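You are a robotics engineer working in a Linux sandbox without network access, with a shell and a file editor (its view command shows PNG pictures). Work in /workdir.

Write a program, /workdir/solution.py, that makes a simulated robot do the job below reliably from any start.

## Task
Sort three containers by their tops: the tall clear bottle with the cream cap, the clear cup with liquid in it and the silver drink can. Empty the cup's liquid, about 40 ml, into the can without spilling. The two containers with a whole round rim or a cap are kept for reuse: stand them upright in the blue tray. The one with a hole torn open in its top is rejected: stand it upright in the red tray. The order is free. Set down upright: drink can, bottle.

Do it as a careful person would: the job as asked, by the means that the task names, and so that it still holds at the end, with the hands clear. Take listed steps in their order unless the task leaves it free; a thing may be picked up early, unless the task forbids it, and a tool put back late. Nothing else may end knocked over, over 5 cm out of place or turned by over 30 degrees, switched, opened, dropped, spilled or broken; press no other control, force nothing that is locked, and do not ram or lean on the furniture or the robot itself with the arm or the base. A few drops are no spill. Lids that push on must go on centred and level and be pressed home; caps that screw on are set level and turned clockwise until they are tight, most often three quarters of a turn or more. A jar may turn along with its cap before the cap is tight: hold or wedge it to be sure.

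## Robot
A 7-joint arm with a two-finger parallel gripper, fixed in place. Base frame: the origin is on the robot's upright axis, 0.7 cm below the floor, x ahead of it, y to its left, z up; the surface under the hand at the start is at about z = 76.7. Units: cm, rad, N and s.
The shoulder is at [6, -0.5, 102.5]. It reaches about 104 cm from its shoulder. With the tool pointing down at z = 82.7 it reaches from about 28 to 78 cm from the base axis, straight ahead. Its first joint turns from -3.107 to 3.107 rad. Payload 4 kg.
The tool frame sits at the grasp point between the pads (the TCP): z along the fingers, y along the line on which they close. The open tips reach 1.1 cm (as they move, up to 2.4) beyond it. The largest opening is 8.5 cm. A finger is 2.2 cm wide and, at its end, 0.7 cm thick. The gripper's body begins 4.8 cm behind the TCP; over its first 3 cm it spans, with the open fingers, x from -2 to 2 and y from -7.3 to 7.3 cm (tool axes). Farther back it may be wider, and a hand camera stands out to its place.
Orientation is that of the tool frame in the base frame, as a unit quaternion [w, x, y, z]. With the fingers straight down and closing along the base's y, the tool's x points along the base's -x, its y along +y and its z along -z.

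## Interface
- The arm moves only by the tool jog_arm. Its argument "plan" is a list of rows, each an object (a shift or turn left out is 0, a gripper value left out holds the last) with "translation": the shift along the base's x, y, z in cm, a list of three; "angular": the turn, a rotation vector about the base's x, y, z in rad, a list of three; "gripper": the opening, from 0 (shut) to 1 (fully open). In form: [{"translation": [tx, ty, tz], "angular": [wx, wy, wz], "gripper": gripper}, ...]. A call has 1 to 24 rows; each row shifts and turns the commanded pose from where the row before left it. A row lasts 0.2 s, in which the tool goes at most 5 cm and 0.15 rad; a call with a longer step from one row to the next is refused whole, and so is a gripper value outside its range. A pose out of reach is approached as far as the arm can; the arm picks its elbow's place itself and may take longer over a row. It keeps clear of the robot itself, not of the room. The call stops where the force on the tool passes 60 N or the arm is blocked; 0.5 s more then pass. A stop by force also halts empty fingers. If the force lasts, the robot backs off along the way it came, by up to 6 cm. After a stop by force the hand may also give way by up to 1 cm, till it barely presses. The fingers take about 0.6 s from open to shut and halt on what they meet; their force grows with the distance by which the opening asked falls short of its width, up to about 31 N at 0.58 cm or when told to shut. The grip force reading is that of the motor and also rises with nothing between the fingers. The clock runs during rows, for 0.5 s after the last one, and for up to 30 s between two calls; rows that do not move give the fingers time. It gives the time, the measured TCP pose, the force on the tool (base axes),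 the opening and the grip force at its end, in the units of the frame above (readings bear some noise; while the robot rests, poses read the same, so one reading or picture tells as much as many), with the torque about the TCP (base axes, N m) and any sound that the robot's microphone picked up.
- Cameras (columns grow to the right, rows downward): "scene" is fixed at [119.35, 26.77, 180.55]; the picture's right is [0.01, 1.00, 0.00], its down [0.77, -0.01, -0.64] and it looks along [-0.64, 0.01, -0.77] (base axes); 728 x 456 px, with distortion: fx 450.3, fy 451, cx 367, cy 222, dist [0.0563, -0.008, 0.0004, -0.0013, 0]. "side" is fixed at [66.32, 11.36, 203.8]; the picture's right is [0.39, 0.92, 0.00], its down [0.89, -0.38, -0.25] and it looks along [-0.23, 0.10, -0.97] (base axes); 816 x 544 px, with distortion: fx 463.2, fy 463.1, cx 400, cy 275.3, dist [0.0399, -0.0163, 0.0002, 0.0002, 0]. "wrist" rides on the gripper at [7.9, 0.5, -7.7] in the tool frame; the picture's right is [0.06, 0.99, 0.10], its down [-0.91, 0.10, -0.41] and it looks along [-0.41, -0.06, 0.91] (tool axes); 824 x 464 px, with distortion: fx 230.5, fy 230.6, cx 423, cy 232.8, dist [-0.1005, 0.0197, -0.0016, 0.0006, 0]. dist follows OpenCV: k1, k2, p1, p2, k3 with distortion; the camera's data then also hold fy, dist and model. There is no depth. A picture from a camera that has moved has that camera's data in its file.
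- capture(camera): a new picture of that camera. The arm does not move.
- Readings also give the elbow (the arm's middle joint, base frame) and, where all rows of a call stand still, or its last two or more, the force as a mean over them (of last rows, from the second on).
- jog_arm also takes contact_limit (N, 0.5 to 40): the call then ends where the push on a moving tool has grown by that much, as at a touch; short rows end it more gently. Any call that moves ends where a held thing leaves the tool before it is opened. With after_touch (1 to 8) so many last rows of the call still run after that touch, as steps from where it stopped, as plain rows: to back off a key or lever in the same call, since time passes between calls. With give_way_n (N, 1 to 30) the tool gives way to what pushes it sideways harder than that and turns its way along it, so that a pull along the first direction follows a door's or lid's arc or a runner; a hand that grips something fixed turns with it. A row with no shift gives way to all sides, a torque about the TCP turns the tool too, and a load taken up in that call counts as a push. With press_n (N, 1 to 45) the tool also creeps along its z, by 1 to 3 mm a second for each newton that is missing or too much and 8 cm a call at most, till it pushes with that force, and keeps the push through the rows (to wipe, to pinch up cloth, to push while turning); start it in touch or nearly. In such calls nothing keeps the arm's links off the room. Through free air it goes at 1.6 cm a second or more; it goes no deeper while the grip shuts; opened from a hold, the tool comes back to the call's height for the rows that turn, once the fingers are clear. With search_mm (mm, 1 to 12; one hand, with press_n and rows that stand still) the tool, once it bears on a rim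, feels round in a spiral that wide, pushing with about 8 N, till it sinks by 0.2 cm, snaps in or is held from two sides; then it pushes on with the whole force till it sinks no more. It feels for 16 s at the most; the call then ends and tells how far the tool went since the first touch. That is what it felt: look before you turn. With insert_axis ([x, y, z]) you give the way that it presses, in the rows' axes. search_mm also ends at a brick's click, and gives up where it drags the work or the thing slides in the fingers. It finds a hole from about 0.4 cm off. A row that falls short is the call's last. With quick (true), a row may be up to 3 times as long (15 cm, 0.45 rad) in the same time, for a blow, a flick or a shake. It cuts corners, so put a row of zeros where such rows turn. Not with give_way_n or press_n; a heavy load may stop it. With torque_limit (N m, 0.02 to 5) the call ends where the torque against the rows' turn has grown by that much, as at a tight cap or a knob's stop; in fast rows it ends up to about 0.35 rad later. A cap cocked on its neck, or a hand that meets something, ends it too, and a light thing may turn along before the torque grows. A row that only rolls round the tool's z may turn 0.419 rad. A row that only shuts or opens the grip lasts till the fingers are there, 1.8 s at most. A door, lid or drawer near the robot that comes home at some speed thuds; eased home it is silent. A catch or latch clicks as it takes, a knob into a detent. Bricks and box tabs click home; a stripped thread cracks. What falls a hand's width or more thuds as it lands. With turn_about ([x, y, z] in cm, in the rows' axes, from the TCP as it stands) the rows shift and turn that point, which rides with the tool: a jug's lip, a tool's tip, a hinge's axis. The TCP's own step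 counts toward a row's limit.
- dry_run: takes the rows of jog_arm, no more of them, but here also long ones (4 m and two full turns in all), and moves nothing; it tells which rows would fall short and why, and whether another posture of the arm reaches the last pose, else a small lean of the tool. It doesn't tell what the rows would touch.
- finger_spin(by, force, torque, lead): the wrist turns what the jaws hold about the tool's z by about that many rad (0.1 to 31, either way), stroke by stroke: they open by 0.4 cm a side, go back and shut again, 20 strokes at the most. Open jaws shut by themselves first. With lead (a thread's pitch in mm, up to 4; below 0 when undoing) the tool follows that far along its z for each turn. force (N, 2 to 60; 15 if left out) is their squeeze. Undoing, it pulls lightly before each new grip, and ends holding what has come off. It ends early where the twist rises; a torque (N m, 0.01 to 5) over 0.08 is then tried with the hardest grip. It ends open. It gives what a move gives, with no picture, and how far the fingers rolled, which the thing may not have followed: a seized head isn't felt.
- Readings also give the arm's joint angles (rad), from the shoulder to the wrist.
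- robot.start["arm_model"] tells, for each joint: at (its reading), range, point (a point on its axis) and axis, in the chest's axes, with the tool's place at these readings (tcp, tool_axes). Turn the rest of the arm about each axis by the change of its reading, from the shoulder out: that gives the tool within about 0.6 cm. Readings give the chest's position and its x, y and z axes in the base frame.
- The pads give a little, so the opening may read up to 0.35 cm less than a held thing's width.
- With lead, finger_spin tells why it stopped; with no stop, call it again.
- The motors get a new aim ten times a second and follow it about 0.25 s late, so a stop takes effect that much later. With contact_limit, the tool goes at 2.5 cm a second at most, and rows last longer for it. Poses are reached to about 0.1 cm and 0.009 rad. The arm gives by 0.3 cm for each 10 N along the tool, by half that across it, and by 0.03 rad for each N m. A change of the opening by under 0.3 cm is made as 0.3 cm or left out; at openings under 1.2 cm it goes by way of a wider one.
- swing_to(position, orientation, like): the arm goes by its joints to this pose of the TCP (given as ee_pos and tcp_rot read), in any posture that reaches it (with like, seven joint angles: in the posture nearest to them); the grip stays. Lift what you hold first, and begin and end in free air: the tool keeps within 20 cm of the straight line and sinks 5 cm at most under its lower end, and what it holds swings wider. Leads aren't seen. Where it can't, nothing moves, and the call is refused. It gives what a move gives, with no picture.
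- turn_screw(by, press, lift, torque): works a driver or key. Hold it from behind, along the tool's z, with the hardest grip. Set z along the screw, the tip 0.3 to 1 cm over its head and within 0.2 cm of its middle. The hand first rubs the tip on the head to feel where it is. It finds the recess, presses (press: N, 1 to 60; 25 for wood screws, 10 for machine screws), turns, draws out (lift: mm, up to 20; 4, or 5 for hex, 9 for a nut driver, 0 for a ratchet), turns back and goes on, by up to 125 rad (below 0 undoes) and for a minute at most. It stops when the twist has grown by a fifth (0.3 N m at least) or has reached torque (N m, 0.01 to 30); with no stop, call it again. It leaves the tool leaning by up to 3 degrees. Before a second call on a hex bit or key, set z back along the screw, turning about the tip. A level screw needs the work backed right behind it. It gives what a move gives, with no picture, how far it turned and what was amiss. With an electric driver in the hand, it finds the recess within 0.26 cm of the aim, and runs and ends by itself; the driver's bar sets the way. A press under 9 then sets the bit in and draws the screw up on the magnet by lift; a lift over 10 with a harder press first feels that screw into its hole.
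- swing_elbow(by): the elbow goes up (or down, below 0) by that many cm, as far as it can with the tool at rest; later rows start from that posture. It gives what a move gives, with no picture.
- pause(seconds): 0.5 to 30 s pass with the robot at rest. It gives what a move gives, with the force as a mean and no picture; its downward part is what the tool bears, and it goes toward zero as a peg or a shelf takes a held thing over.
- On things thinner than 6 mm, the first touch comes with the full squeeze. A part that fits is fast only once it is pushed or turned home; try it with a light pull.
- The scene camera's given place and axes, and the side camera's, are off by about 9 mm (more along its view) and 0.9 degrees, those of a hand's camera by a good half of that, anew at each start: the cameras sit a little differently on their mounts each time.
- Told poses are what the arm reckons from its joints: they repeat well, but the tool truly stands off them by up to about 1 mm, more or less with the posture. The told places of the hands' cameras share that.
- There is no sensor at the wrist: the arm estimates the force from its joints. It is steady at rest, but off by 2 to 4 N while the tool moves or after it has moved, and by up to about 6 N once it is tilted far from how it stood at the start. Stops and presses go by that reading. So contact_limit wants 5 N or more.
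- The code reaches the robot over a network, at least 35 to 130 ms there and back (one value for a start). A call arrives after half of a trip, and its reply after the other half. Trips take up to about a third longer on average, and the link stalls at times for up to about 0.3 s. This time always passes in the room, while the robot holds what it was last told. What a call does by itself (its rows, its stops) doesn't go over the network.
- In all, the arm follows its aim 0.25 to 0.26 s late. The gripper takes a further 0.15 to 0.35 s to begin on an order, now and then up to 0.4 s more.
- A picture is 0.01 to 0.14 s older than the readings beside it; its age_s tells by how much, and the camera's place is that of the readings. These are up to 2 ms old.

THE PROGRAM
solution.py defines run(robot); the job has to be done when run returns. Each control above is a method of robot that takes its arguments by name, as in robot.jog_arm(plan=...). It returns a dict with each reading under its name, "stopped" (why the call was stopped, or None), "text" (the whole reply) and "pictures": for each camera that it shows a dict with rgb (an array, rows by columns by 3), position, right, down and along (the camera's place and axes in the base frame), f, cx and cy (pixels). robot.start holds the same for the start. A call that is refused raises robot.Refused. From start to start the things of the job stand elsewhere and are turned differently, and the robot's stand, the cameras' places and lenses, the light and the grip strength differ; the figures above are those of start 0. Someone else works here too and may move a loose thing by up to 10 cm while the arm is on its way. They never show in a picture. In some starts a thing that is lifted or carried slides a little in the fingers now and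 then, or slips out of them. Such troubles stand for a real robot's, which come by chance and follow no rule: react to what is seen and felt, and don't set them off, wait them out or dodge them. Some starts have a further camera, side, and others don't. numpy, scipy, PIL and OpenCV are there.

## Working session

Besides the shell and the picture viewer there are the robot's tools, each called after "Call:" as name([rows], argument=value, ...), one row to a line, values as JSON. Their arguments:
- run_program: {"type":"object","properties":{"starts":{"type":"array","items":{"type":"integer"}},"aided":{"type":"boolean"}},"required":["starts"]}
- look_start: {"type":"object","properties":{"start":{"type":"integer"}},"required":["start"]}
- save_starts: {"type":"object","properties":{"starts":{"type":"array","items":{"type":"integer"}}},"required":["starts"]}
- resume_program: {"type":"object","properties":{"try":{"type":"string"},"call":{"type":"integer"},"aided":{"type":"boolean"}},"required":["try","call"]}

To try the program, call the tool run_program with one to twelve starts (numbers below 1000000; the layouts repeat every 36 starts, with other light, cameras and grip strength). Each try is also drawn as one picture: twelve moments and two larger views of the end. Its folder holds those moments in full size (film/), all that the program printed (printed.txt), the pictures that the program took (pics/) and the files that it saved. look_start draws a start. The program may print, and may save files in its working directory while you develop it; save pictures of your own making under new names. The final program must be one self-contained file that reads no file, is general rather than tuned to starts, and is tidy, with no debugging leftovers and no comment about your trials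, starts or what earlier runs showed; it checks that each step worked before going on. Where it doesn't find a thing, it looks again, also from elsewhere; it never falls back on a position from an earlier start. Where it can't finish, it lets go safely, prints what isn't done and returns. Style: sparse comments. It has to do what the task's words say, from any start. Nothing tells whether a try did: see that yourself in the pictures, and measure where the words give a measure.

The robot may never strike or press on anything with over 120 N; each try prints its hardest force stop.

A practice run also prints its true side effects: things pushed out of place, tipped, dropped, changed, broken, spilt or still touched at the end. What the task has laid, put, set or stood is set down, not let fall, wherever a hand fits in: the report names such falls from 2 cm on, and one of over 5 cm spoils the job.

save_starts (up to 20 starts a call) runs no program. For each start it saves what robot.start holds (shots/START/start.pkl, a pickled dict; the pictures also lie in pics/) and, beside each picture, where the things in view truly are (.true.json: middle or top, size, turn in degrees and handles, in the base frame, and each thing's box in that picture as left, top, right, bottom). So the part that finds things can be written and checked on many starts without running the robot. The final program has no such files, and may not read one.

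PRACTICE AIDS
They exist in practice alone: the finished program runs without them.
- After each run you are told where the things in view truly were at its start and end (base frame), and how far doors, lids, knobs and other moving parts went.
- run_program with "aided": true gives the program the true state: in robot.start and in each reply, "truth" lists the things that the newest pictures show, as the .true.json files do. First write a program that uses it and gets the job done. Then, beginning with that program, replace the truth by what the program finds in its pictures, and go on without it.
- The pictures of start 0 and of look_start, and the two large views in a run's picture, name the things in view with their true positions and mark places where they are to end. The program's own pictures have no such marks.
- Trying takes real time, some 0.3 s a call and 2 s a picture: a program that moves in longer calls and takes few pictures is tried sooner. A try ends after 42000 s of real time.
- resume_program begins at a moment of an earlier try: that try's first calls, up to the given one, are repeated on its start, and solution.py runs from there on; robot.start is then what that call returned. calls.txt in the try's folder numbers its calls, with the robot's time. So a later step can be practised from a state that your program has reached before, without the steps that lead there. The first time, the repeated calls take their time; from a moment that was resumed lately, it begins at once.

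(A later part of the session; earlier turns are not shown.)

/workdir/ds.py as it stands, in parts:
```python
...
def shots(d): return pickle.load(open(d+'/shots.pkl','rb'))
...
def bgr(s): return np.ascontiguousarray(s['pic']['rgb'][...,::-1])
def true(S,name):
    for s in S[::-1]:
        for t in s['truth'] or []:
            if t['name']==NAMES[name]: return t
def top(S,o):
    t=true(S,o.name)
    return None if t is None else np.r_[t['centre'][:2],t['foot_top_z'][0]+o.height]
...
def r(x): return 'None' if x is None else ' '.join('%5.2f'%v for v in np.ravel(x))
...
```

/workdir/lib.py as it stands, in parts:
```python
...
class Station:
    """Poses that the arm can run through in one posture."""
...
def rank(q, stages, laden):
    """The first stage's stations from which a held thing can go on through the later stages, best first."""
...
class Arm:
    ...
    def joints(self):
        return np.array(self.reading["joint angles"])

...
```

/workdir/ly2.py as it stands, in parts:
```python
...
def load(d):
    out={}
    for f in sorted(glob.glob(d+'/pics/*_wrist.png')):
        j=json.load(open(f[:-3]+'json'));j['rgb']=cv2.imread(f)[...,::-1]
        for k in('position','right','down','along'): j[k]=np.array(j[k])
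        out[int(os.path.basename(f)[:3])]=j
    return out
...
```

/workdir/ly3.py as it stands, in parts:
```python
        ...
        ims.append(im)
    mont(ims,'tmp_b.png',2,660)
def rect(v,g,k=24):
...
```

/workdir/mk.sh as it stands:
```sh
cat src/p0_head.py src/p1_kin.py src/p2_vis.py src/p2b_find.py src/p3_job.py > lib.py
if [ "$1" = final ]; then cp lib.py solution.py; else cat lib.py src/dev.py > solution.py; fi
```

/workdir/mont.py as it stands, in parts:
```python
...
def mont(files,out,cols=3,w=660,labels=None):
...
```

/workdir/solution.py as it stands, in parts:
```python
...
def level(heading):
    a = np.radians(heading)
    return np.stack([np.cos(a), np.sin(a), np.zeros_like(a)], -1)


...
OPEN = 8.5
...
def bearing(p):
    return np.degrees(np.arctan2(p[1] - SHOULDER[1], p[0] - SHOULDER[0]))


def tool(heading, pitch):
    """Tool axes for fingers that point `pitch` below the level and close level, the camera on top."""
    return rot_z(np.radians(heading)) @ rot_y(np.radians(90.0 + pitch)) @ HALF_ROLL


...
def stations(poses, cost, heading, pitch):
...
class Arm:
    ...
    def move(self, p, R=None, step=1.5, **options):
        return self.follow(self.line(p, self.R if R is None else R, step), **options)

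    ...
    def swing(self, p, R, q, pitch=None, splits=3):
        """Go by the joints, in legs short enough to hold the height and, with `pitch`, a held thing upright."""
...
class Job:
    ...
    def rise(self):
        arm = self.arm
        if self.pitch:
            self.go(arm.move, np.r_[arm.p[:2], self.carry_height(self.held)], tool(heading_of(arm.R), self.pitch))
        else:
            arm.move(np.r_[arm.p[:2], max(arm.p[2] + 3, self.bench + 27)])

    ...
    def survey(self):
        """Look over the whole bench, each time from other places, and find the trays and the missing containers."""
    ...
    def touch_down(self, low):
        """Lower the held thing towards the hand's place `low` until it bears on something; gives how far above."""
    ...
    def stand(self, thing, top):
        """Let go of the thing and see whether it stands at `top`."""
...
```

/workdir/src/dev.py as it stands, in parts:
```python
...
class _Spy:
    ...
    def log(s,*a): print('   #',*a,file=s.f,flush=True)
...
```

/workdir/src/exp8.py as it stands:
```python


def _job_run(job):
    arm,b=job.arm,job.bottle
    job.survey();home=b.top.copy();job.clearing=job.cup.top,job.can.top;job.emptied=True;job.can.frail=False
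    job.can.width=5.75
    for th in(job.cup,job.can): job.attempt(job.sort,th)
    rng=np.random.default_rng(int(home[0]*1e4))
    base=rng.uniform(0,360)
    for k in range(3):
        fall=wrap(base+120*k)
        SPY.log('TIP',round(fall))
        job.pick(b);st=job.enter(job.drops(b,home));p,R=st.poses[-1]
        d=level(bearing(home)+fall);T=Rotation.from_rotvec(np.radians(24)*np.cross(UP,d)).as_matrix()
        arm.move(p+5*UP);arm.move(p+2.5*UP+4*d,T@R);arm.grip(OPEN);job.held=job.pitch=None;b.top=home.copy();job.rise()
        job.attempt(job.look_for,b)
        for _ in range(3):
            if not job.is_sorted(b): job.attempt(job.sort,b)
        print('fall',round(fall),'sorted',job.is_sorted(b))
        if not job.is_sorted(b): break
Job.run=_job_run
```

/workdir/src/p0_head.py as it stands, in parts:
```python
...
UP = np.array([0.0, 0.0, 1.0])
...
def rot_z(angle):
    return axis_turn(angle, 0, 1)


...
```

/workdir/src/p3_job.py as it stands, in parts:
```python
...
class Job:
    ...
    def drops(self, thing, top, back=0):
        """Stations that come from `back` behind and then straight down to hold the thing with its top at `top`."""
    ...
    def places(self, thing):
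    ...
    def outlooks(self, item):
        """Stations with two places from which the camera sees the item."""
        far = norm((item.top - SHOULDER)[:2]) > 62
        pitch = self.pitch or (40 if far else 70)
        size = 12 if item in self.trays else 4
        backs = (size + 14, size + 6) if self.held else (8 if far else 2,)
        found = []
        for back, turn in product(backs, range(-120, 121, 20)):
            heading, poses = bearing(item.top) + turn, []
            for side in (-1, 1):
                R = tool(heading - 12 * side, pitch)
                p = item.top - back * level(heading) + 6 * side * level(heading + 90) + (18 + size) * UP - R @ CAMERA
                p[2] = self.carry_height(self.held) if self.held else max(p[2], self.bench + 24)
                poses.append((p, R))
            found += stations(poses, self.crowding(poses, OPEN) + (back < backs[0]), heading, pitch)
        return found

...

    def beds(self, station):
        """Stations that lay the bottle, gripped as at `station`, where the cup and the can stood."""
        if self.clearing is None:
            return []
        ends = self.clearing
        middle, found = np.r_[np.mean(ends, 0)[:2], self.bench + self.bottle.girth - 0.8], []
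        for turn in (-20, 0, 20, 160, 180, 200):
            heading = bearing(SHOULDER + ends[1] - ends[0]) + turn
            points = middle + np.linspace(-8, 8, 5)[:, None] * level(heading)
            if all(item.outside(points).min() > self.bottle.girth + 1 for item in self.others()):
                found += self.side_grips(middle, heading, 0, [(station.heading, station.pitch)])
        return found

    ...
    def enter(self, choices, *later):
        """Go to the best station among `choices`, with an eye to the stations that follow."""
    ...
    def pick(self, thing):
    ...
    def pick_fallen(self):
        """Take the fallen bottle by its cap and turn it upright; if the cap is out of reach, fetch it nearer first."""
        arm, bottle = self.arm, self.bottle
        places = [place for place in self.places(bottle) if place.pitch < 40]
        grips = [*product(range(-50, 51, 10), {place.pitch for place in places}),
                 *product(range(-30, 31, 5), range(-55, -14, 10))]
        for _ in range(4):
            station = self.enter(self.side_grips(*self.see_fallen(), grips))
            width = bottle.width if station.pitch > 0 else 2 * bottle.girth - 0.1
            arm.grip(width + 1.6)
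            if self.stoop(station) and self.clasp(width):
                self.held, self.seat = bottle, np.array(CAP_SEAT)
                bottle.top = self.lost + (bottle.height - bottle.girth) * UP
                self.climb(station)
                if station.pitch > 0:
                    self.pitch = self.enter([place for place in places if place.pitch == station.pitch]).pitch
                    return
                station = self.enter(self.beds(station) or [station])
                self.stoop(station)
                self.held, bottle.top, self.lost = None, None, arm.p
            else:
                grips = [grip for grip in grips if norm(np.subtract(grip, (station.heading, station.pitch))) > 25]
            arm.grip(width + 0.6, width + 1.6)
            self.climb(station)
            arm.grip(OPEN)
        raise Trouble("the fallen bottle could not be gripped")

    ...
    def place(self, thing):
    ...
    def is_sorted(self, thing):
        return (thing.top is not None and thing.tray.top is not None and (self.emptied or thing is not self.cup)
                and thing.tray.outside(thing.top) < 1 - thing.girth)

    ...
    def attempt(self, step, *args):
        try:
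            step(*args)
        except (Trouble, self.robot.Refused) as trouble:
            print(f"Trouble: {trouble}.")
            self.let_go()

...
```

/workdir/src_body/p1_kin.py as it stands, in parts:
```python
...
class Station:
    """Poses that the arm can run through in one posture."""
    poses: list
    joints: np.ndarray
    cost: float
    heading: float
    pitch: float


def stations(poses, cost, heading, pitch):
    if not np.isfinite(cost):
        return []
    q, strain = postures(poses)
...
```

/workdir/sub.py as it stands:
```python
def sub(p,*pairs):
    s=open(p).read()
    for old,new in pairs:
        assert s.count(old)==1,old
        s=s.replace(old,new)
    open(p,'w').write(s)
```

Call:
run_program(starts=[1,4,23,13], aided=true)

```text
start 1: the program ran to its end; ended at 565 s after 275 calls; force stops 0; side effects: none; picture: runs/048_start1/film.png
truly, at the start (base frame, cm): alcohol dipping cup middle [33.8, -10.6, 79.8], turned -61.0 degrees; empty drink can middle [31.4, 10.3, 84.1], turned -31.0 degrees; blue sorting tray middle [39.1, 28.9, 78.8], turned 179.0 degrees; red sorting tray middle [27.2, 62.6, 78.8], turned -125.0 degrees; alcohol bottle middle [81.9, 17.2, 86.4], turned -157.0 degrees
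truly, at the end (base frame, cm): alcohol dipping cup middle [39.1, 24.3, 80.2], turned -25.0 degrees; empty drink can middle [27.1, 62.7, 84.5], turned -12.0 degrees; blue sorting tray middle [39.1, 28.9, 78.8], turned 179.0 degrees; red sorting tray middle [27.2, 62.6, 78.8], turned -125.0 degrees; alcohol bottle middle [39.3, 33.6, 85.6], turned -133.0 degrees; bottle cap middle [39.3, 33.6, 93.8], turned -133.0 degrees; grey heating plate plug middle [50.5, 17.6, 80.0], turned -1.0 degrees; grey USB plug middle [58.3, 17.5, 84.1], turned -1.0 degrees; power strip switch middle [54.6, 17.5, 79.7], turned to -11.0 degrees (shut -11.0, open 11.0); white phone charger middle [58.3, 17.5, 81.1], turned -1.0 degrees; yellow power strip middle [56.1, 17.5, 78.2], turned -1.0 degrees; black iron plug middle [61.9, 17.4, 80.0], turned -1.0 degrees; white charging lead middle [56.9, 8.7, 80.9]; white tablet frame middle [69.7, 35.8, 78.3], turned -98.0 degrees; beige rag middle [57.1, 58.0, 76.9], its own corners [[50.6, 64.5, 76.9], [48.9, 54.9, 76.9], [63.4, 51.7, 76.9], [65.1, 61.4, 76.9]], 100% lying open; dark green phone board middle [70.6, 16.9, 78.1], turned -91.0 degrees
truly, parts that move: heating plate switch turns from -11 (shut) to 11 (open) degrees: -11 at the start, -11 to -11 on the way, -11 at the end; power strip switch turns from -11 (shut) to 11 (open) degrees: -11 at the start, -11 to -11 on the way, -11 at the end; pliers handle turns from 0 (shut) to 32 (open) degrees: -0 at the start, -0 to -0 on the way, -0 at the end; tweezer leaf turns from 0 (shut) to 4 (open) degrees: -0 at the start, -0 to -0 on the way, -0 at the end; soldering iron switch turns from -11 (shut) to 11 (open) degrees: -11 at the start, -11 to -11 on the way, -11 at the end; mouse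 wheel turns from -1440 (shut) to 1440 (open) degrees: 0 at the start, 0 to 0 on the way, 0 at the end; right mouse button turns from 0 (shut) to 1 (open) degrees: -0 at the start, -0 to -0 on the way, -0 at the end; parts scale tare button slides from 0 (shut) to 2 (open) mm: -0 at the start, -0 to -0 on the way, -0 at the end
fall 3 sorted True
fall 123 sorted True
fall -117 sorted True

start 4: the program crashed; ended at 548 s after 272 calls; force stops 0; side effects: alcohol bottle tipped; drink can broken; alcohol bottle was dropped, not set down; picture: runs/048_start4/film.png
truly, at the start (base frame, cm): alcohol dipping cup middle [40.0, -6.8, 79.2], turned -45.0 degrees; empty drink can middle [32.6, 13.2, 83.4], turned -148.0 degrees; blue sorting tray middle [46.7, 29.8, 78.1], turned 95.0 degrees; red sorting tray middle [37.4, 56.7, 78.1], turned -125.0 degrees; alcohol bottle middle [85.7, 18.6, 85.7], turned -155.0 degrees
truly, at the end (base frame, cm): alcohol dipping cup middle [51.4, 30.3, 79.6], turned 36.0 degrees; empty drink can middle [32.7, 13.3, 83.4], turned -148.0 degrees; blue sorting tray middle [46.6, 29.9, 78.1], turned 94.0 degrees; red sorting tray middle [37.4, 56.7, 78.1], turned -125.0 degrees; alcohol bottle middle [37.2, 34.6, 83.2], turned -95.0 degrees; bottle cap middle [30.8, 38.1, 87.1], turned -95.0 degrees; grey heating plate plug middle [54.3, 18.1, 79.3], turned 1.0 degrees; grey USB plug middle [62.1, 18.1, 83.4], turned 1.0 degrees; power strip switch middle [58.4, 18.1, 79.0], turned to -11.0 degrees (shut -11.0, open 11.0); white phone charger middle [62.1, 18.1, 80.4], turned 1.0 degrees; yellow power strip middle [59.9, 18.1, 77.5], turned 1.0 degrees; black iron plug middle [65.7, 18.2, 79.3],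 turned 1.0 degrees; white charging lead middle [61.0, 9.3, 80.3]; white tablet frame middle [70.3, 35.7, 77.6], turned -90.0 degrees
truly, parts that move: heating plate switch turns from -11 (shut) to 11 (open) degrees: -11 at the start, -11 to -11 on the way, -11 at the end; power strip switch turns from -11 (shut) to 11 (open) degrees: -11 at the start, -11 to -11 on the way, -11 at the end; pliers handle turns from 0 (shut) to 32 (open) degrees: -0 at the start, -0 to -0 on the way, -0 at the end; tweezer leaf turns from 0 (shut) to 4 (open) degrees: -0 at the start, -0 to -0 on the way, -0 at the end; soldering iron switch turns from -11 (shut) to 11 (open) degrees: -11 at the start, -11 to -11 on the way, -11 at the end; parts scale tare button slides from 0 (shut) to 2 (open) mm: -0 at the start, -0 to -0 on the way, -0 at the end
Trouble: the can could not be gripped.
fall -121 sorted True
fall -1 sorted True
Traceback (most recent call last):
  File "solution.py", line 1323, in run
    try:_run(SPY)
        ~~~~^^^^^
  File "solution.py", line 1255, in run
    Job(robot).run()
    ~~~~~~~~~~~~~~^^
  File "solution.py", line 1339, in _job_run
    job.pick(b);st=job.enter(job.drops(b,home));p,R=st.poses[-1]
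    ~~~~~~~~^^^
  File "solution.py", line 1053, in pick
    self.rise()
    ~~~~~~~~~^^
  File "solution.py", line 881, in rise
    self.go(arm.move, np.r_[arm.p[:2], self.carry_height(self.held)], tool(heading_of(arm.R), self.pitch))
    ~~~~~~~^^^^^^^^^^^^^^^^^^^^^^^^^^^^^^^^^^^^^^^^^^^^^^^^^^^^^^^^^^^^^^^^^^^^^^^^^^^^^^^^^^^^^^^^^^^^^^^
  File "solution.py", line 853, in go
    self.check_hold()
    ~~~~~~~~~~~~~~~^^
  File "solution.py", line 841, in check_hold
    self.lose_hold()
    ~~~~~~~~~~~~~~^^
  File "solution.py", line 832, in lose_hold
    raise Trouble(f"the {thing.name} slipped out of the fingers")
<run_path>.Trouble: the bottle slipped out of the fingers

start 23: the program ran to its end; ended at 576 s after 279 calls; force stops 0; side effects: none; picture: runs/048_start23/film.png
truly, at the start (base frame, cm): alcohol dipping cup middle [47.5, 0.6, 78.7], turned -94.0 degrees; empty drink can middle [39.2, 8.6, 83.0], turned -102.0 degrees; blue sorting tray middle [37.1, 32.6, 77.7], turned -146.0 degrees; red sorting tray middle [38.3, 61.1, 77.7], turned -179.0 degrees; alcohol bottle middle [90.5, 16.4, 85.3], turned -158.0 degrees
truly, at the end (base frame, cm): alcohol dipping cup middle [34.5, 36.6, 79.1], turned -58.0 degrees; empty drink can middle [38.3, 61.2, 83.4], turned -74.0 degrees; blue sorting tray middle [37.1, 32.6, 77.7], turned -146.0 degrees; red sorting tray middle [38.3, 61.1, 77.7], turned -179.0 degrees; alcohol bottle middle [88.3, 1.0, 84.4], turned -52.0 degrees; bottle cap middle [88.4, 1.6, 92.6], turned -52.0 degrees; black iron cord middle [85.0, -7.2, 76.2]; black plastic bag middle [98.6, 6.8, 77.6]; grey phone board middle [82.5, 14.2, 77.1], turned -92.0 degrees; green computer mouse middle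 [101.4, -10.4, 77.7], turned -102.0 degrees; clear screw pot middle [72.9, -9.3, 77.1], turned -92.0 degrees; grey USB plug middle [66.8, 17.1, 82.9], turned -2.0 degrees; mouse wheel middle [104.1, -11.0, 78.3], turned to 0.0 degrees (shut -1440.0, open 1440.0); left mouse button middle [103.9, -9.5, 77.7], turned to -0.0 degrees (shut 0.0, open 1.0); dark green phone board middle [79.1, 16.4, 77.0], turned -92.0 degrees; earpiece speaker middle [96.0, 16.7, 77.0], turned -117.0 degrees
truly, parts that move: heating plate switch turns from -11 (shut) to 11 (open) degrees: -11 at the start, -11 to -11 on the way, -11 at the end; power strip switch turns from -11 (shut) to 11 (open) degrees: -11 at the start, -11 to -11 on the way, -11 at the end; tweezer leaf turns from 0 (shut) to 4 (open) degrees: -0 at the start, -0 to -0 on the way, -0 at the end; soldering iron switch turns from -11 (shut) to 11 (open) degrees: -11 at the start, -11 to -11 on the way, -11 at the end; parts scale tare button slides from 0 (shut) to 2 (open) mm: -0 at the start, -0 to -0 on the way, -0 at the end; pliers handle turns from 0 (shut) to 32 (open) degrees: 0 at the start, 0 to 0 on the way, 0 at the end; mouse wheel turns from -1440 (shut) to 1440 (open) degrees: 0 at the start, 0 to 0 on the way, 0 at the end; right mouse button turns from 0 (shut) to 1 (open) degrees: -0 at the start, -0 to -0 on the way, -0 at the end
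fall -65 sorted True
Trouble: the bottle is no longer where it stood.
Trouble: the blue tray is no longer where it stood.
Trouble: the blue tray was not found standing on the bench.
Trouble: the blue tray was not found standing on the bench.
fall 55 sorted False

start 13: the program ran to its end; ended at 542 s after 273 calls; force stops 0; side effects: jack flex was pushed out of place; antenna clip was pushed out of place; picture: runs/048_start13/film.png
truly, at the start (base frame, cm): alcohol dipping cup middle [4.3, -22.6, 79.6], turned -64.0 degrees; empty drink can middle [9.0, -33.7, 83.9], turned -81.0 degrees; blue sorting tray middle [28.0, -26.9, 78.6], turned 176.0 degrees; red sorting tray middle [60.0, -22.7, 78.6], turned 13.0 degrees; alcohol bottle middle [21.7, -79.6, 86.2], turned 119.0 degrees; grey heating plate plug middle [18.8, -48.3, 79.8], turned -85.0 degrees; grey USB plug middle [19.5, -56.1, 83.9], turned -85.0 degrees; white charging lead middle [10.7, -57.1, 81.0]; grey heating plate cord middle [-7.5, -51.0, 77.4]; power strip switch middle [19.1, -52.4, 79.5], turned to -11.0 degrees (shut -11.0, open 11.0); white phone charger middle [19.5, -56.1, 80.9], turned -85.0 degrees; white charging plug middle [-2.4, -58.1, 77.0], turned 4.0 degrees; yellow power strip middle [19.3, -53.9, 78.0], turned -85.0 degrees; black iron plug middle [19.8, -59.7, 79.8], turned -85.0 degrees; blue test phone middle [-10.1, -58.7, 77.0], turned 5.0 degrees
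truly, at the end (base frame, cm): alcohol dipping cup middle [27.7, -31.4, 80.0], turned -39.0 degrees; empty drink can middle [60.0, -22.6, 84.3], turned -59.0 degrees; blue sorting tray middle [28.0, -26.9, 78.6], turned 176.0 degrees; red sorting tray middle [60.0, -22.7, 78.6], turned 13.0 degrees; alcohol bottle middle [27.3, -22.5, 85.4], turned 157.0 degrees; bottle cap middle [27.3, -22.5, 93.6], turned 158.0 degrees; grey heating plate plug middle [18.8, -48.3, 79.8], turned -85.0 degrees; power strip switch middle [19.1, -52.4, 79.5], turned to -11.0 degrees (shut -11.0, open 11.0); grey USB plug middle [19.5, -56.1, 83.9], turned -85.0 degrees; white phone charger middle [19.5, -56.1, 80.9], turned -85.0 degrees; yellow power strip middle [19.3, -53.9, 78.0], turned -85.0 degrees; black iron plug middle [19.8, -59.7, 79.8], turned -85.0 degrees; white charging lead middle [10.7, -57.1, 81.0]
truly, parts that move: power strip switch turns from -11 (shut) to 11 (open) degrees: -11 at the start, -11 to -11 on the way, -11 at the end; pliers handle turns from 0 (shut) to 32 (open) degrees: -0 at the start, -0 to -0 on the way, -0 at the end; tweezer leaf turns from 0 (shut) to 4 (open) degrees: -0 at the start, -0 to -0 on the way, -0 at the end
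fall 136 sorted True
fall -104 sorted True
fall 16 sorted True
```

```bash
cd /workdir && cat > fl.py <<'E'
import sys,glob,re
for d in sorted(glob.glob('runs/'+sys.argv[1]+'*')):
    print('==',d);on=False;last='';prev=''
    for l in open(d+'/log.txt'):
        l=l.strip()
        if 'TIP' in l: on=True;print(l)
        if 'pick_fallen' in l or 'find_fallen' in l: on=True
        m=re.search(r'bottle (\[.*?\] tilt \d+)',l)
        if m and 'capture' in l: tr=m[1]
        if not on: continue
        if '# enter' in l: last=re.search('pitch.*cost \S+',l)[0]
        if 'find_fallen' in l: print('  ',l.split('-> ')[1],'true',tr)
        if 'stoop' in l: print('   stoop',l[-5:],last,'STOP' if 'STOP' in prev else '')
        if 'clasp' in l and 'stoop' in ps: print('   clasp',l[-5:],re.search(r' g \S+ \S+',prev)[0])
        if 'touch_down' in l or 'Trouble:' in l: print('  ',l[-50:],tr)
        if '#' in l: ps=l
        prev=l
E
python3 fl.py 048
```

```text
== runs/048_start1
# TIP 3
   # touch_down [] -> 0.15 [37.6, 15.0, 102.7] tilt 2
# TIP 123
   # touch_down [] -> 0.19 [37.7, 15.5, 102.6] tilt 1
# TIP -117
   # touch_down [] -> 0.21 [37.7, 15.6, 102.6] tilt 0
== runs/048_start13
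# TIP 136
   # touch_down [] -> 0.11 [10.5, -27.0, 102.4] tilt 1
# TIP -104
   # touch_down [] -> 0.21 [10.9, -26.9, 102.3] tilt 1
# TIP 16
   # touch_down [] -> 0.08 [10.3, -27.0, 102.5] tilt 2
== runs/048_start23
# TIP -65
   # touch_down [] -> 0.16 [36.7, 11.0, 101.5] tilt 1
# TIP 55
   h>.Trouble: the bottle is no longer where it stood [87.6, 1.0, 79.4] tilt 88
   [0.61, [87.76, 0.02, 79.16], 275.01, 0.0] true [87.6, 1.0, 79.4] tilt 88
   [0.58, [87.64, 0.32, 79.36], 274.94, -0.01] true [87.6, 1.0, 79.4] tilt 88
   stoop  True pitch 15 cost 1.66 
   clasp  True  g 3.21 56.8
   Trouble: the blue tray is no longer where it stood [38.1, 12.0, 101.4] tilt 2
   # touch_down [] -> 0.31 [38.1, 12.0, 101.4] tilt 2
    the blue tray was not found standing on the bench [38.1, 12.0, 101.4] tilt 2
    the blue tray was not found standing on the bench [38.1, 12.0, 101.4] tilt 2
== runs/048_start4
# TIP -121
   # touch_down [] -> 0.23 [38.9, 12.0, 101.5] tilt 0
# TIP -1
   # touch_down [] -> 0.24 [38.6, 11.5, 101.6] tilt 3
# TIP 119/workdir/fl.py:11: SyntaxWarning: invalid escape sequence '\S'
  if '# enter' in l: last=re.search('pitch.*cost \S+',l)[0]
```

```bash
cd /workdir && python3 - <<'E'
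from ds import *
S=shots('runs/048_start23');k=[i for i,s in enumerate(S) if s['tag']=='inspect blue tray'][0]
mont([bgr(s) for s in (S[k-3],S[k-1],S[k],S[k+1])],'tmp_b.png',2,600,[s['tag'] for s in (S[k-3],S[k-1],S[k],S[k+1])])
from sub import sub
sub('src/p3_job.py',("""        backs = (size + 14, size + 6) if self.held else (8 if far else 2,)
""","""        backs = size + 0.7 * max(0, 40 - pitch) + np.array([14, 6]) if self.held else (8 if far else 2,)
"""))
sub('src/exp8.py',("np.radians(24)","np.radians(33)"),("p+2.5*UP+4*d","p+0.5*UP+8*d"),("""            if not job.is_sorted(b): job.attempt""","""            if job.trays[0].top is None: job.attempt(job.survey)
            if not job.is_sorted(b): job.attempt"""),
("job.pick(b);st=job.enter(job.drops(b,home))","b.pitches=(35,);job.pick(b);b.pitches=(45,15,25,35,55,70);st=job.enter(job.drops(b,home))"),
("job.can.frail=False\n    job.can.width=5.75\n","job.can.frail=False\n    job.can.width=5.45\n"))
sub('fl.py',("'pitch.*cost \\S+'","r'pitch.*cost \\S+'"))
E
sh mk.sh; cat > ly5.py <<'E'
import json,pickle,time
from ds import *
class Fake:
    def __init__(s,st): s.start=st
for i in range(36):
    st=pickle.load(open(f'shots/{i}/start.pkl','rb'));J=Job(Fake(st))
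    S=[dict(truth=json.load(open(f'shots/{i}/pics/000_{c}.true.json'))['things']) for c in st['pictures']]
    for o in J.things+J.trays: o.top=top(S,o)
    for o in J.trays: o.heading=true(S,o.name)['yaw']+90;J.bench=o.top[2]-4
    J.clearing=J.cup.top,J.can.top
    for th in J.cup,J.can:
        s=min(J.places(th),key=lambda s:s.cost);th.top=s.poses[-1][0]+rot_z(np.radians(s.heading))@th.seat
    b=J.bottle;b.top=None;P=J.places(b);out=[]
    for p in(15,25,35):
        c=[s for s in P if s.pitch==p]
        if not c: out.append('%d:-'%p);continue
        s=min(c,key=lambda s:s.cost);J.held,J.pitch=b,p;r=rank(s.joints[0],[J.outlooks(b.tray)],True);J.held=J.pitch=None
        out.append('%d:%.1f/%s'%(p,s.cost,'%.1f'%r[0].cost if r else 'NOLOOK'))
    beds=[min([s.cost for s in J.beds(Station(0,0,0,l,p))],default=0) for l,p in product((-25,0,25),(-15,-35,-55))]
    print(i,*out,'beds',*['%.0f'%x if x else '-' for x in beds])
E
python3 ly5.py
```

```text
0 15:1.5/1.7 25:1.1/1.2 35:0.7/0.9 beds 6 7 7 3 4 4 7 7 7
1 15:1.6/2.4 25:1.3/1.7 35:0.9/1.2 beds 6 7 7 3 4 4 7 7 7
2 15:1.9/2.7 25:1.6/1.9 35:1.2/1.7 beds 6 7 7 3 3 4 7 7 7
3 15:1.6/2.1 25:1.2/1.4 35:0.8/1.0 beds 7 6 6 3 3 4 5 6 6
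4 15:1.4/1.7 25:1.1/1.2 35:0.7/0.9 beds 6 6 7 3 3 4 7 6 7
5 15:1.5/1.8 25:1.1/1.2 35:0.7/0.9 beds 6 6 7 3 3 4 7 6 7
6 15:1.3/1.3 25:0.9/1.2 35:0.6/0.8 beds 6 6 6 3 3 4 5 6 6
7 15:1.3/1.7 25:0.9/1.2 35:0.6/0.9 beds 6 7 7 3 4 4 7 - -
8 15:2.0/2.5 25:1.5/1.7 35:1.2/1.4 beds 7 7 7 3 3 4 6 6 7
9 15:1.7/2.4 25:1.4/1.5 35:1.0/1.1 beds 5 6 7 3 3 4 7 6 7
10 15:1.8/2.7 25:1.5/2.0 35:1.1/1.9 beds 7 10 - 4 - - 7 - -
11 15:1.3/1.5 25:1.0/1.1 35:0.6/0.8 beds 5 6 7 3 3 4 - - 7
12 15:2.1/3.1 25:1.8/2.0 35:1.3/1.9 beds 6 6 7 3 3 4 6 6 7
13 15:2.2/3.6 25:1.8/2.5 35:1.4/2.6 beds 7 - - 3 5 - 6 7 7
14 15:1.5/1.7 25:1.1/1.2 35:0.7/0.9 beds 8 - - 3 4 5 5 6 6
15 15:1.5/1.8 25:1.1/1.2 35:0.7/0.9 beds 6 6 7 3 3 4 7 - 7
16 15:1.8/2.2 25:1.5/1.7 35:1.1/1.3 beds 7 6 7 3 3 4 6 6 7
17 15:1.5/1.9 25:1.1/1.3 35:0.7/2.6 beds 6 7 7 3 4 5 7 - -
18 15:1.5/2.2 25:1.1/1.5 35:0.7/1.0 beds 6 7 7 3 4 5 6 7 7
19 15:1.8/2.5 25:1.4/1.6 35:1.0/1.3 beds 5 6 7 3 3 4 6 6 7
20 15:2.3/3.3 25:2.0/2.8 35:1.5/2.1 beds 6 7 7 3 4 5 7 8 7
21 15:1.5/1.8 25:1.1/1.2 35:0.7/2.7 beds 7 - - 3 4 4 5 6 7
22 15:2.7/3.4 25:2.3/2.7 35:1.9/2.6 beds 7 - - 3 5 5 6 6 7
23 15:1.5/2.2 25:1.1/1.5 35:0.7/1.0 beds 5 6 6 3 3 4 - - 7
24 15:1.7/2.7 25:1.4/1.6 35:1.0/1.3 beds 7 - - 3 5 - 6 6 7
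25 15:1.8/3.5 25:1.4/1.8 35:1.0/1.3 beds 6 6 7 3 3 4 5 6 6
26 15:1.3/1.4 25:1.0/1.3 35:0.6/0.8 beds 5 6 6 3 3 4 7 - -
27 15:1.3/1.5 25:0.9/1.4 35:0.6/0.9 beds 8 - - 3 4 4 5 6 7
28 15:1.3/1.4 25:0.9/1.0 35:0.6/0.8 beds 6 6 6 3 3 4 5 6 6
29 15:1.4/1.6 25:1.0/1.5 35:0.6/0.9 beds 6 6 7 3 5 5 7 - -
30 15:1.2/1.2 25:0.9/1.1 35:0.6/0.7 beds 6 6 7 3 3 4 6 6 7
31 15:1.5/2.3 25:1.2/1.6 35:0.8/1.1 beds 5 6 6 3 3 4 - 6 6
32 15:1.4/2.1 25:1.0/1.1 35:0.6/0.8 beds - 7 6 3 3 4 5 6 6
33 15:1.8/2.7 25:1.5/1.7 35:1.1/1.4 beds 7 - - 3 5 - 6 7 7
34 15:1.3/1.3 25:0.9/1.0 35:0.6/0.8 beds 6 7 7 3 4 4 6 7 7
35 15:1.5/1.9 25:1.1/1.3 35:0.7/0.9 beds 6 7 7 3 4 5 6 - -
```

View /workdir/tmp_b.png

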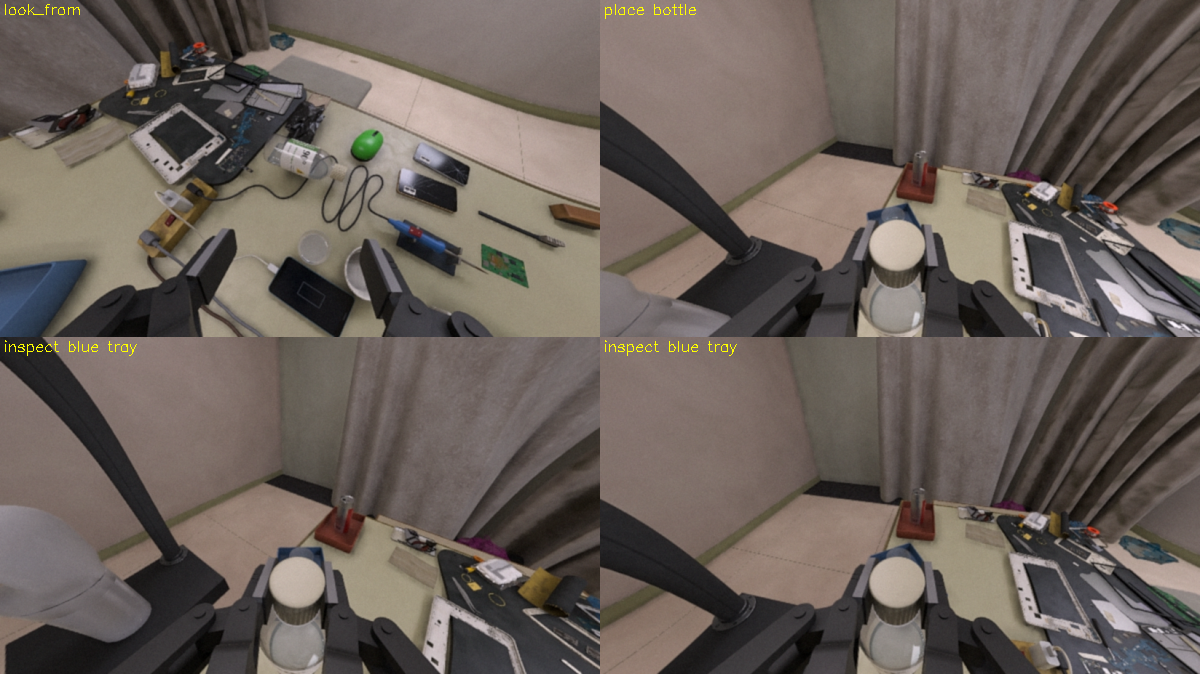

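```bash
cd /workdir && python3 - <<'E'
from sub import sub
sub('src/p3_job.py',
('''    def beds(self, station):
        """Stations that lay the bottle, gripped as at `station`, where the cup and the can stood."""''',
'''    def beds(self):
        """Stations that lay the bottle, held by its body, where the cup and the can stood."""'''),
("[(station.heading, station.pitch)])\n        return found","product(range(-30, 31, 5), range(-55, -14, 10)))\n        return found"),
("""        places = [place for place in self.places(bottle) if place.pitch < 40]
        grips = [*product(range(-50, 51, 10), {place.pitch for place in places}),
                 *product(range(-30, 31, 5), range(-55, -14, 10))]
""","""        places, beds = self.places(bottle), self.beds()
        grips = {(lean, place.pitch) for place in places if place.pitch < 40 for lean in range(-50, 51, 10)}
        grips |= {bed.grip for bed in beds}
"""),
("self.enter(self.beds(station) or [station])","self.enter([bed for bed in beds if bed.grip == station.grip])"),
("np.subtract(grip, (station.heading, station.pitch))","np.subtract(grip, station.grip)"))
sub('src/p1_kin.py',("""    heading: float
    pitch: float
""","""    heading: float
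    pitch: float

    @property
    def grip(self):
        return self.heading, self.pitch
"""))
E
sh mk.sh && cat src/exp8.py >> solution.py
```

```text
(no output)
```

Call:
run_program(starts=[1,6,23,13,29], aided=true)

```text
start 1: the program ran to its end; ended at 567 s after 273 calls; force stops 0; side effects: none; picture: runs/049_start1/film.png
truly, at the start (base frame, cm): alcohol dipping cup middle [33.8, -10.6, 79.8], turned -61.0 degrees; empty drink can middle [31.4, 10.3, 84.1], turned -31.0 degrees; blue sorting tray middle [39.1, 28.9, 78.8], turned 179.0 degrees; red sorting tray middle [27.2, 62.6, 78.8], turned -125.0 degrees; alcohol bottle middle [81.9, 17.2, 86.4], turned -157.0 degrees
truly, at the end (base frame, cm): alcohol dipping cup middle [39.2, 24.4, 80.2], turned -26.0 degrees; empty drink can middle [27.2, 62.6, 84.5], turned -12.0 degrees; blue sorting tray middle [39.1, 28.9, 78.8], turned 179.0 degrees; red sorting tray middle [27.2, 62.6, 78.8], turned -125.0 degrees; alcohol bottle middle [39.2, 33.9, 85.6], turned -110.0 degrees; bottle cap middle [39.2, 33.9, 93.8], turned -110.0 degrees; grey heating plate plug middle [50.5, 17.6, 80.0], turned -1.0 degrees; grey USB plug middle [58.3, 17.5, 84.1], turned -1.0 degrees; power strip switch middle [54.6, 17.5, 79.7], turned to -11.0 degrees (shut -11.0, open 11.0); white phone charger middle [58.3, 17.5, 81.1], turned -1.0 degrees; yellow power strip middle [56.1, 17.5, 78.2], turned -1.0 degrees; black iron plug middle [61.9, 17.4, 80.0], turned -1.0 degrees; white charging lead middle [56.9, 8.7, 80.9]; white tablet frame middle [69.7, 35.8, 78.3], turned -98.0 degrees; beige rag middle [57.1, 58.0, 76.9], its own corners [[50.6, 64.5, 76.9], [48.9, 54.9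, 76.9], [63.4, 51.7, 76.9], [65.1, 61.4, 76.9]], 100% lying open; dark green phone board middle [70.6, 16.9, 78.1], turned -91.0 degrees
truly, parts that move: heating plate switch turns from -11 (shut) to 11 (open) degrees: -11 at the start, -11 to -11 on the way, -11 at the end; power strip switch turns from -11 (shut) to 11 (open) degrees: -11 at the start, -11 to -11 on the way, -11 at the end; pliers handle turns from 0 (shut) to 32 (open) degrees: -0 at the start, -0 to -0 on the way, -0 at the end; tweezer leaf turns from 0 (shut) to 4 (open) degrees: -0 at the start, -0 to -0 on the way, -0 at the end; soldering iron switch turns from -11 (shut) to 11 (open) degrees: -11 at the start, -11 to -11 on the way, -11 at the end; mouse wheel turns from -1440 (shut) to 1440 (open) degrees: 0 at the start, 0 to 0 on the way, 0 at the end; right mouse button turns from 0 (shut) to 1 (open) degrees: -0 at the start, -0 to -0 on the way, -0 at the end; parts scale tare button slides from 0 (shut) to 2 (open) mm: -0 at the start, -0 to -0 on the way, -0 at the end
fall 48 sorted True
fall 168 sorted True
fall -72 sorted True

start 6: the program ran to its end; ended at 579 s after 275 calls; force stops 0; side effects: none; picture: runs/049_start6/film.png
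truly, at the start (base frame, cm): alcohol dipping cup middle [41.1, 7.5, 79.8], turned -104.0 degrees; empty drink can middle [39.2, 19.3, 84.0], turned 37.0 degrees; blue sorting tray middle [45.3, 41.7, 78.7], turned -23.0 degrees; red sorting tray middle [35.3, 70.2, 78.7], turned 127.0 degrees; alcohol bottle middle [84.5, 20.6, 86.3], turned -156.0 degrees; grey heating plate plug middle [53.1, 20.5, 79.9], turned 0.0 degrees; grey USB plug middle [60.9, 20.5, 84.0], turned 0.0 degrees
truly, at the end (base frame, cm): alcohol dipping cup middle [43.5, 37.6, 80.2], turned -101.0 degrees; empty drink can middle [35.3, 70.1, 84.4], turned 44.0 degrees; blue sorting tray middle [45.4, 41.7, 78.7], turned -24.0 degrees; red sorting tray middle [35.3, 70.2, 78.7], turned 127.0 degrees; alcohol bottle middle [46.2, 45.8, 85.5], turned -134.0 degrees; bottle cap middle [46.2, 45.8, 93.8], turned -134.0 degrees; beige rag middle [59.0, 60.9, 76.8], its own corners [[52.4, 67.4, 76.8], [50.9, 57.7, 76.8], [65.5, 54.8, 76.8], [67.0, 64.5, 76.9]], 100% lying open; white tablet frame middle [69.4, 38.1, 78.3], turned -113.0 degrees; grey heating plate plug middle [53.1, 20.5, 79.9], turned 0.0 degrees; grey USB plug middle [60.9, 20.5, 84.0], turned 0.0 degrees; white phone charger middle [60.9, 20.5, 81.0], turned 0.0 degrees; power strip switch middle [57.2, 20.5, 79.6], turned to -11.0 degrees (shut -11.0, open 11.0); yellow power strip middle [58.7, 20.5, 78.1], turned 0.0 degrees; tweezer leaf middle [73.2, 57.0, 78.6], turned to -0.0 degrees (shut 0.0, open 4.0); curved tweezers middle [73.4, 57.1, 78.1], turned -66.0 degrees; black iron plug middle [64.5, 20.4, 79.9], turned 0.0 degrees
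truly, parts that move: heating plate switch turns from -11 (shut) to 11 (open) degrees: -11 at the start, -11 to -11 on the way, -11 at the end; power strip switch turns from -11 (shut) to 11 (open) degrees: -11 at the start, -11 to -11 on the way, -11 at the end; tweezer leaf turns from 0 (shut) to 4 (open) degrees: -0 at the start, -0 to -0 on the way, -0 at the end; pliers handle turns from 0 (shut) to 32 (open) degrees: -0 at the start, -0 to -0 on the way, -0 at the end; soldering iron switch turns from -11 (shut) to 11 (open) degrees: -11 at the start, -11 to -11 on the way, -11 at the end; parts scale tare button slides from 0 (shut) to 2 (open) mm: -0 at the start, -0 to -0 on the way, -0 at the end
fall 73 sorted True
fall -167 sorted True
fall -47 sorted True

start 23: the program ran to its end; ended at 717 s after 369 calls; force stops 0; side effects: none; picture: runs/049_start23/film.png
truly, at the start (base frame, cm): alcohol dipping cup middle [47.5, 0.6, 78.7], turned -94.0 degrees; empty drink can middle [39.2, 8.6, 83.0], turned -102.0 degrees; blue sorting tray middle [37.1, 32.6, 77.7], turned -146.0 degrees; red sorting tray middle [38.3, 61.1, 77.7], turned -179.0 degrees; alcohol bottle middle [90.5, 16.4, 85.3], turned -158.0 degrees
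truly, at the end (base frame, cm): alcohol dipping cup middle [34.4, 36.5, 79.1], turned -56.0 degrees; empty drink can middle [38.3, 61.3, 83.4], turned -68.0 degrees; blue sorting tray middle [37.1, 32.6, 77.7], turned -146.0 degrees; red sorting tray middle [38.3, 61.1, 77.7], turned -179.0 degrees; alcohol bottle middle [39.5, 29.2, 84.5], turned 69.0 degrees; bottle cap middle [39.5, 29.2, 92.7], turned 69.0 degrees; grey heating plate plug middle [59.0, 17.4, 78.8], turned -2.0 degrees; grey USB plug middle [66.8, 17.1, 82.9], turned -2.0 degrees; power strip switch middle [63.1, 17.2, 78.6], turned to -11.0 degrees (shut -11.0, open 11.0); white phone charger middle [66.8, 17.1, 79.9], turned -2.0 degrees; yellow power strip middle [64.6, 17.2, 77.1], turned -2.0 degrees; white charging lead middle [64.8, 8.2, 79.7]; black iron plug middle [70.4, 17.0, 78.8], turned -2.0 degrees
truly, parts that move: heating plate switch turns from -11 (shut) to 11 (open) degrees: -11 at the start, -11 to -11 on the way, -11 at the end; power strip switch turns from -11 (shut) to 11 (open) degrees: -11 at the start, -11 to -11 on the way, -11 at the end; tweezer leaf turns from 0 (shut) to 4 (open) degrees: -0 at the start, -0 to -0 on the way, -0 at the end; soldering iron switch turns from -11 (shut) to 11 (open) degrees: -11 at the start, -11 to -11 on the way, -11 at the end; parts scale tare button slides from 0 (shut) to 2 (open) mm: -0 at the start, -0 to -0 on the way, -0 at the end; pliers handle turns from 0 (shut) to 32 (open) degrees: 0 at the start, 0 to 0 on the way, 0 at the end
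fall -127 sorted True
fall -7 sorted True
Trouble: the bottle slipped out of the fingers.
Trouble: the bottle is no longer where it stood.
fall 113 sorted True

start 13: the program ran to its end; ended at 553 s after 277 calls; force stops 0; side effects: none; picture: runs/049_start13/film.png
truly, at the start (base frame, cm): alcohol dipping cup middle [4.3, -22.6, 79.6], turned -64.0 degrees; empty drink can middle [9.0, -33.7, 83.9], turned -81.0 degrees; blue sorting tray middle [28.0, -26.9, 78.6], turned 176.0 degrees; red sorting tray middle [60.0, -22.7, 78.6], turned 13.0 degrees; alcohol bottle middle [21.7, -79.6, 86.2], turned 119.0 degrees; grey heating plate plug middle [18.8, -48.3, 79.8], turned -85.0 degrees; grey USB plug middle [19.5, -56.1, 83.9], turned -85.0 degrees; white charging lead middle [10.7, -57.1, 81.0]; grey heating plate cord middle [-7.5, -51.0, 77.4]; power strip switch middle [19.1, -52.4, 79.5], turned to -11.0 degrees (shut -11.0, open 11.0); white phone charger middle [19.5, -56.1, 80.9], turned -85.0 degrees; white charging plug middle [-2.4, -58.1, 77.0], turned 4.0 degrees; yellow power strip middle [19.3, -53.9, 78.0], turned -85.0 degrees; black iron plug middle [19.8, -59.7, 79.8], turned -85.0 degrees; blue test phone middle [-10.1, -58.7, 77.0], turned 5.0 degrees
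truly, at the end (base frame, cm): alcohol dipping cup middle [27.7, -31.5, 80.0], turned -36.0 degrees; empty drink can middle [60.1, -22.5, 84.3], turned -58.0 degrees; blue sorting tray middle [28.0, -26.9, 78.6], turned 176.0 degrees; red sorting tray middle [60.0, -22.7, 78.6], turned 13.0 degrees; alcohol bottle middle [28.4, -22.0, 85.4], turned 108.0 degrees; bottle cap middle [28.4, -22.0, 93.6], turned 108.0 degrees; grey heating plate plug middle [18.8, -48.3, 79.8], turned -85.0 degrees; power strip switch middle [19.1, -52.4, 79.5], turned to -11.0 degrees (shut -11.0, open 11.0); grey USB plug middle [19.5, -56.1, 83.9], turned -85.0 degrees; white phone charger middle [19.5, -56.1, 80.9], turned -85.0 degrees; yellow power strip middle [19.3, -53.9, 78.0], turned -85.0 degrees; black iron plug middle [19.8, -59.7, 79.8], turned -85.0 degrees; white charging lead middle [10.7, -57.1, 81.0]
truly, parts that move: power strip switch turns from -11 (shut) to 11 (open) degrees: -11 at the start, -11 to -11 on the way, -11 at the end; pliers handle turns from 0 (shut) to 32 (open) degrees: -0 at the start, -0 to -0 on the way, -0 at the end; tweezer leaf turns from 0 (shut) to 4 (open) degrees: -0 at the start, -0 to -0 on the way, -0 at the end
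fall 18 sorted True
fall 138 sorted True
fall -102 sorted True

start 29: the program ran to its end; ended at 731 s after 361 calls; force stops 0; side effects: drink can broken; picture: runs/049_start29/film.png
truly, at the start (base frame, cm): alcohol dipping cup middle [46.0, -4.9, 79.3], turned 119.0 degrees; empty drink can middle [30.4, 4.7, 83.5], turned -161.0 degrees; blue sorting tray middle [38.7, 39.0, 78.2], turned 89.0 degrees; red sorting tray middle [31.6, 60.7, 78.2], turned -162.0 degrees; alcohol bottle middle [87.4, 23.2, 85.8], turned -154.0 degrees; grey heating plate plug middle [56.0, 21.8, 79.4], turned 2.0 degrees; grey USB plug middle [63.8, 22.1, 83.5], turned 2.0 degrees; power strip switch middle [60.1, 21.9, 79.1], turned to -11.0 degrees (shut -11.0, open 11.0); white phone charger middle [63.8, 22.1, 80.5], turned 2.0 degrees; white charging lead middle [63.0, 13.3, 80.4]; yellow power strip middle [61.6, 22.0, 77.6], turned 2.0 degrees; black iron plug middle [67.4, 22.2, 79.4], turned 2.0 degrees
truly, at the end (base frame, cm): alcohol dipping cup middle [43.5, 39.0, 79.7], turned 180.0 degrees; empty drink can middle [30.5, 4.6, 83.5], turned -161.0 degrees; blue sorting tray middle [38.7, 39.0, 78.2], turned 89.0 degrees; red sorting tray middle [31.6, 60.7, 78.2], turned -162.0 degrees; alcohol bottle middle [34.0, 39.0, 85.0], turned 157.0 degrees; bottle cap middle [34.0, 39.0, 93.3], turned 158.0 degrees; grey heating plate plug middle [56.0, 21.8, 79.4], turned 2.0 degrees; power strip switch middle [60.1, 21.9, 79.1], turned to -11.0 degrees (shut -11.0, open 11.0); grey USB plug middle [63.8, 22.1, 83.5], turned 2.0 degrees; white phone charger middle [63.8, 22.1, 80.5], turned 2.0 degrees; yellow power strip middle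 [61.6, 22.0, 77.6], turned 2.0 degrees; black iron plug middle [67.4, 22.2, 79.4], turned 2.0 degrees; beige rag middle [60.2, 62.5, 76.3], its own corners [[53.3, 68.6, 76.3], [52.3, 58.8, 76.3], [66.9, 56.6, 76.3], [68.0, 66.3, 76.4]], 100% lying open; white charging lead middle [63.0, 13.2, 80.3]
truly, parts that move: power strip switch turns from -11 (shut) to 11 (open) degrees: -11 at the start, -11 to -11 on the way, -11 at the end; heating plate switch turns from -11 (shut) to 11 (open) degrees: -11 at the start, -11 to -11 on the way, -11 at the end; tweezer leaf turns from 0 (shut) to 4 (open) degrees: -0 at the start, -0 to -0 on the way, -0 at the end; pliers handle turns from 0 (shut) to 32 (open) degrees: -0 at the start, -0 to -0 on the way, -0 at the end; soldering iron switch turns from -11 (shut) to 11 (open) degrees: -11 at the start, -11 to -11 on the way, -11 at the end; parts scale tare button slides from 0 (shut) to 2 (open) mm: -0 at the start, -0 to -0 on the way, -0 at the end
Trouble: the can could not be gripped.
Trouble: the bottle is no longer where it stood.
fall 140 sorted True
fall -100 sorted True
fall 20 sorted True
```

```bash
cd /workdir && python3 fl.py 049
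```

```text
== runs/049_start1
# TIP 48
   # touch_down [] -> 0.17 [37.6, 15.5, 102.6] tilt 0
# TIP 168
   # touch_down [] -> 0.22 [37.6, 15.8, 102.6] tilt 0
# TIP -72
   # touch_down [] -> 0.23 [37.6, 15.8, 102.5] tilt 1
== runs/049_start13
# TIP 18
   # touch_down [] -> 0.13 [10.3, -27.1, 102.5] tilt 2
# TIP 138
   # touch_down [] -> 0.13 [33.0, -4.7, 102.4] tilt 0
# TIP -102
   # touch_down [] -> 0.2 [33.0, -4.9, 102.4] tilt 2
== runs/049_start23
# TIP -127
   # touch_down [] -> 1.97 [39.8, 11.1, 101.7] tilt 1
   # touch_down [] -> 0.03 [39.8, 11.0, 101.7] tilt 1
# TIP -7
   # touch_down [] -> 0.14 [36.6, 10.6, 101.6] tilt 2
# TIP 113
   th>.Trouble: the bottle slipped out of the fingers [90.8, 15.8, 85.3] tilt 0
   h>.Trouble: the bottle is no longer where it stood [79.1, 28.8, 80.4] tilt 93
   [0.68, [78.77, 29.62, 80.43], 109.4, -0.08] true [79.1, 28.8, 80.4] tilt 93
   [0.7, [78.85, 29.5, 80.46], 108.56, -0.09] true [79.1, 28.8, 80.4] tilt 93
   stoop  True pitch 15 cost 1.28 
   clasp  True  g 3.21 56.3
   # touch_down [] -> 0.25 [29.9, -4.5, 101.4] tilt 2
== runs/049_start29
# TIP 140
   h>.Trouble: the bottle is no longer where it stood [77.6, 25.8, 80.9] tilt 92
   [0.61, [76.93, 26.08, 80.53], 164.91, -0.01] true [77.6, 25.8, 80.9] tilt 92
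   [0.67, [77.01, 26.15, 80.6], 165.5, 0.0] true [77.6, 25.8, 80.9] tilt 92
   stoop  True pitch 25 cost 0.78 
   clasp  True  g 3.19 68.4
   # touch_down [] -> 0.19 [33.7, 6.8, 101.5] tilt 2
# TIP -100
   # touch_down [] -> 0.19 [29.1, 21.9, 101.6] tilt 1
# TIP 20
   # touch_down [] -> 0.13 [29.1, 21.7, 101.6] tilt 1
== runs/049_start6
# TIP 73
   # touch_down [] -> 0.1 [43.5, 28.4, 102.8] tilt 1
# TIP -167
   # touch_down [] -> 0.11 [31.3, 37.5, 102.8] tilt 0
# TIP -47
   # touch_down [] -> 0.11 [29.5, 40.2, 102.9] tilt 2
```

```bash
cd /workdir && cat > src/exp8.py <<'E'


def _quick(job,thing,station):
    job.arm.grip(6.1,5.35);job.opening=None;return True
Job.ease_on=_quick
def _home(job,home):
    b=job.bottle;b.pitches=(35,)
    try: job.pick(b)
    finally: b.pitches=(45,15,25,35,55,70)
    st=job.enter(job.drops(b,home));job.touch_down(st.poses[-1][0]);job.stand(b,home.copy())
def _job_run(job):
    arm,b=job.arm,job.bottle
    job.survey();home=b.top.copy();job.clearing=job.cup.top,job.can.top;job.emptied=True
    for th in(job.cup,job.can): job.attempt(job.sort,th)
    rng=np.random.default_rng(int(home[0]*1e4))
    for k,fall in enumerate(rng.permutation([-72,-24,24,72])+rng.uniform(-20,20,4)):
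        SPY.log('TIP',round(fall))
        if k: job.attempt(_home,job,home)
        h=bearing(home)+0.25*fall;d=level(bearing(home)+fall);R=tool(h,25);p=home-6*UP
        job.enter(stations([(x,R) for x in(p-8*d+20*UP,p-8*d,p+8*d)],0,h,25));arm.grip(2.5 if abs(fall)<45 else 0)
        arm.move(p-8*d);arm.move(p+8*d,step=2.5);job.rise();arm.grip(OPEN);b.top=home.copy()
        job.attempt(job.look_for,b)
        for _ in range(3):
            if job.trays[0].top is None: job.attempt(job.survey)
            if not job.is_sorted(b): job.attempt(job.sort,b)
        print('fall',round(fall),job.is_sorted(b))
        if not job.is_sorted(b): break
    arm.swing(np.array([30,0,140.]),tool(0,-20),np.array([0,-.5,0,1.5,0,0,0.]))
Job.run=_job_run
E
sh mk.sh && cat src/exp8.py >> solution.py; sed -i "s/if 'touch_down' in l or 'Trouble:' in l: print('  ',l\[-50:\],tr)/if 'Trouble:' in l and 'no longer' not in l: print('  ',l[-50:],tr)/" fl.py
```

```text
(no output)
```

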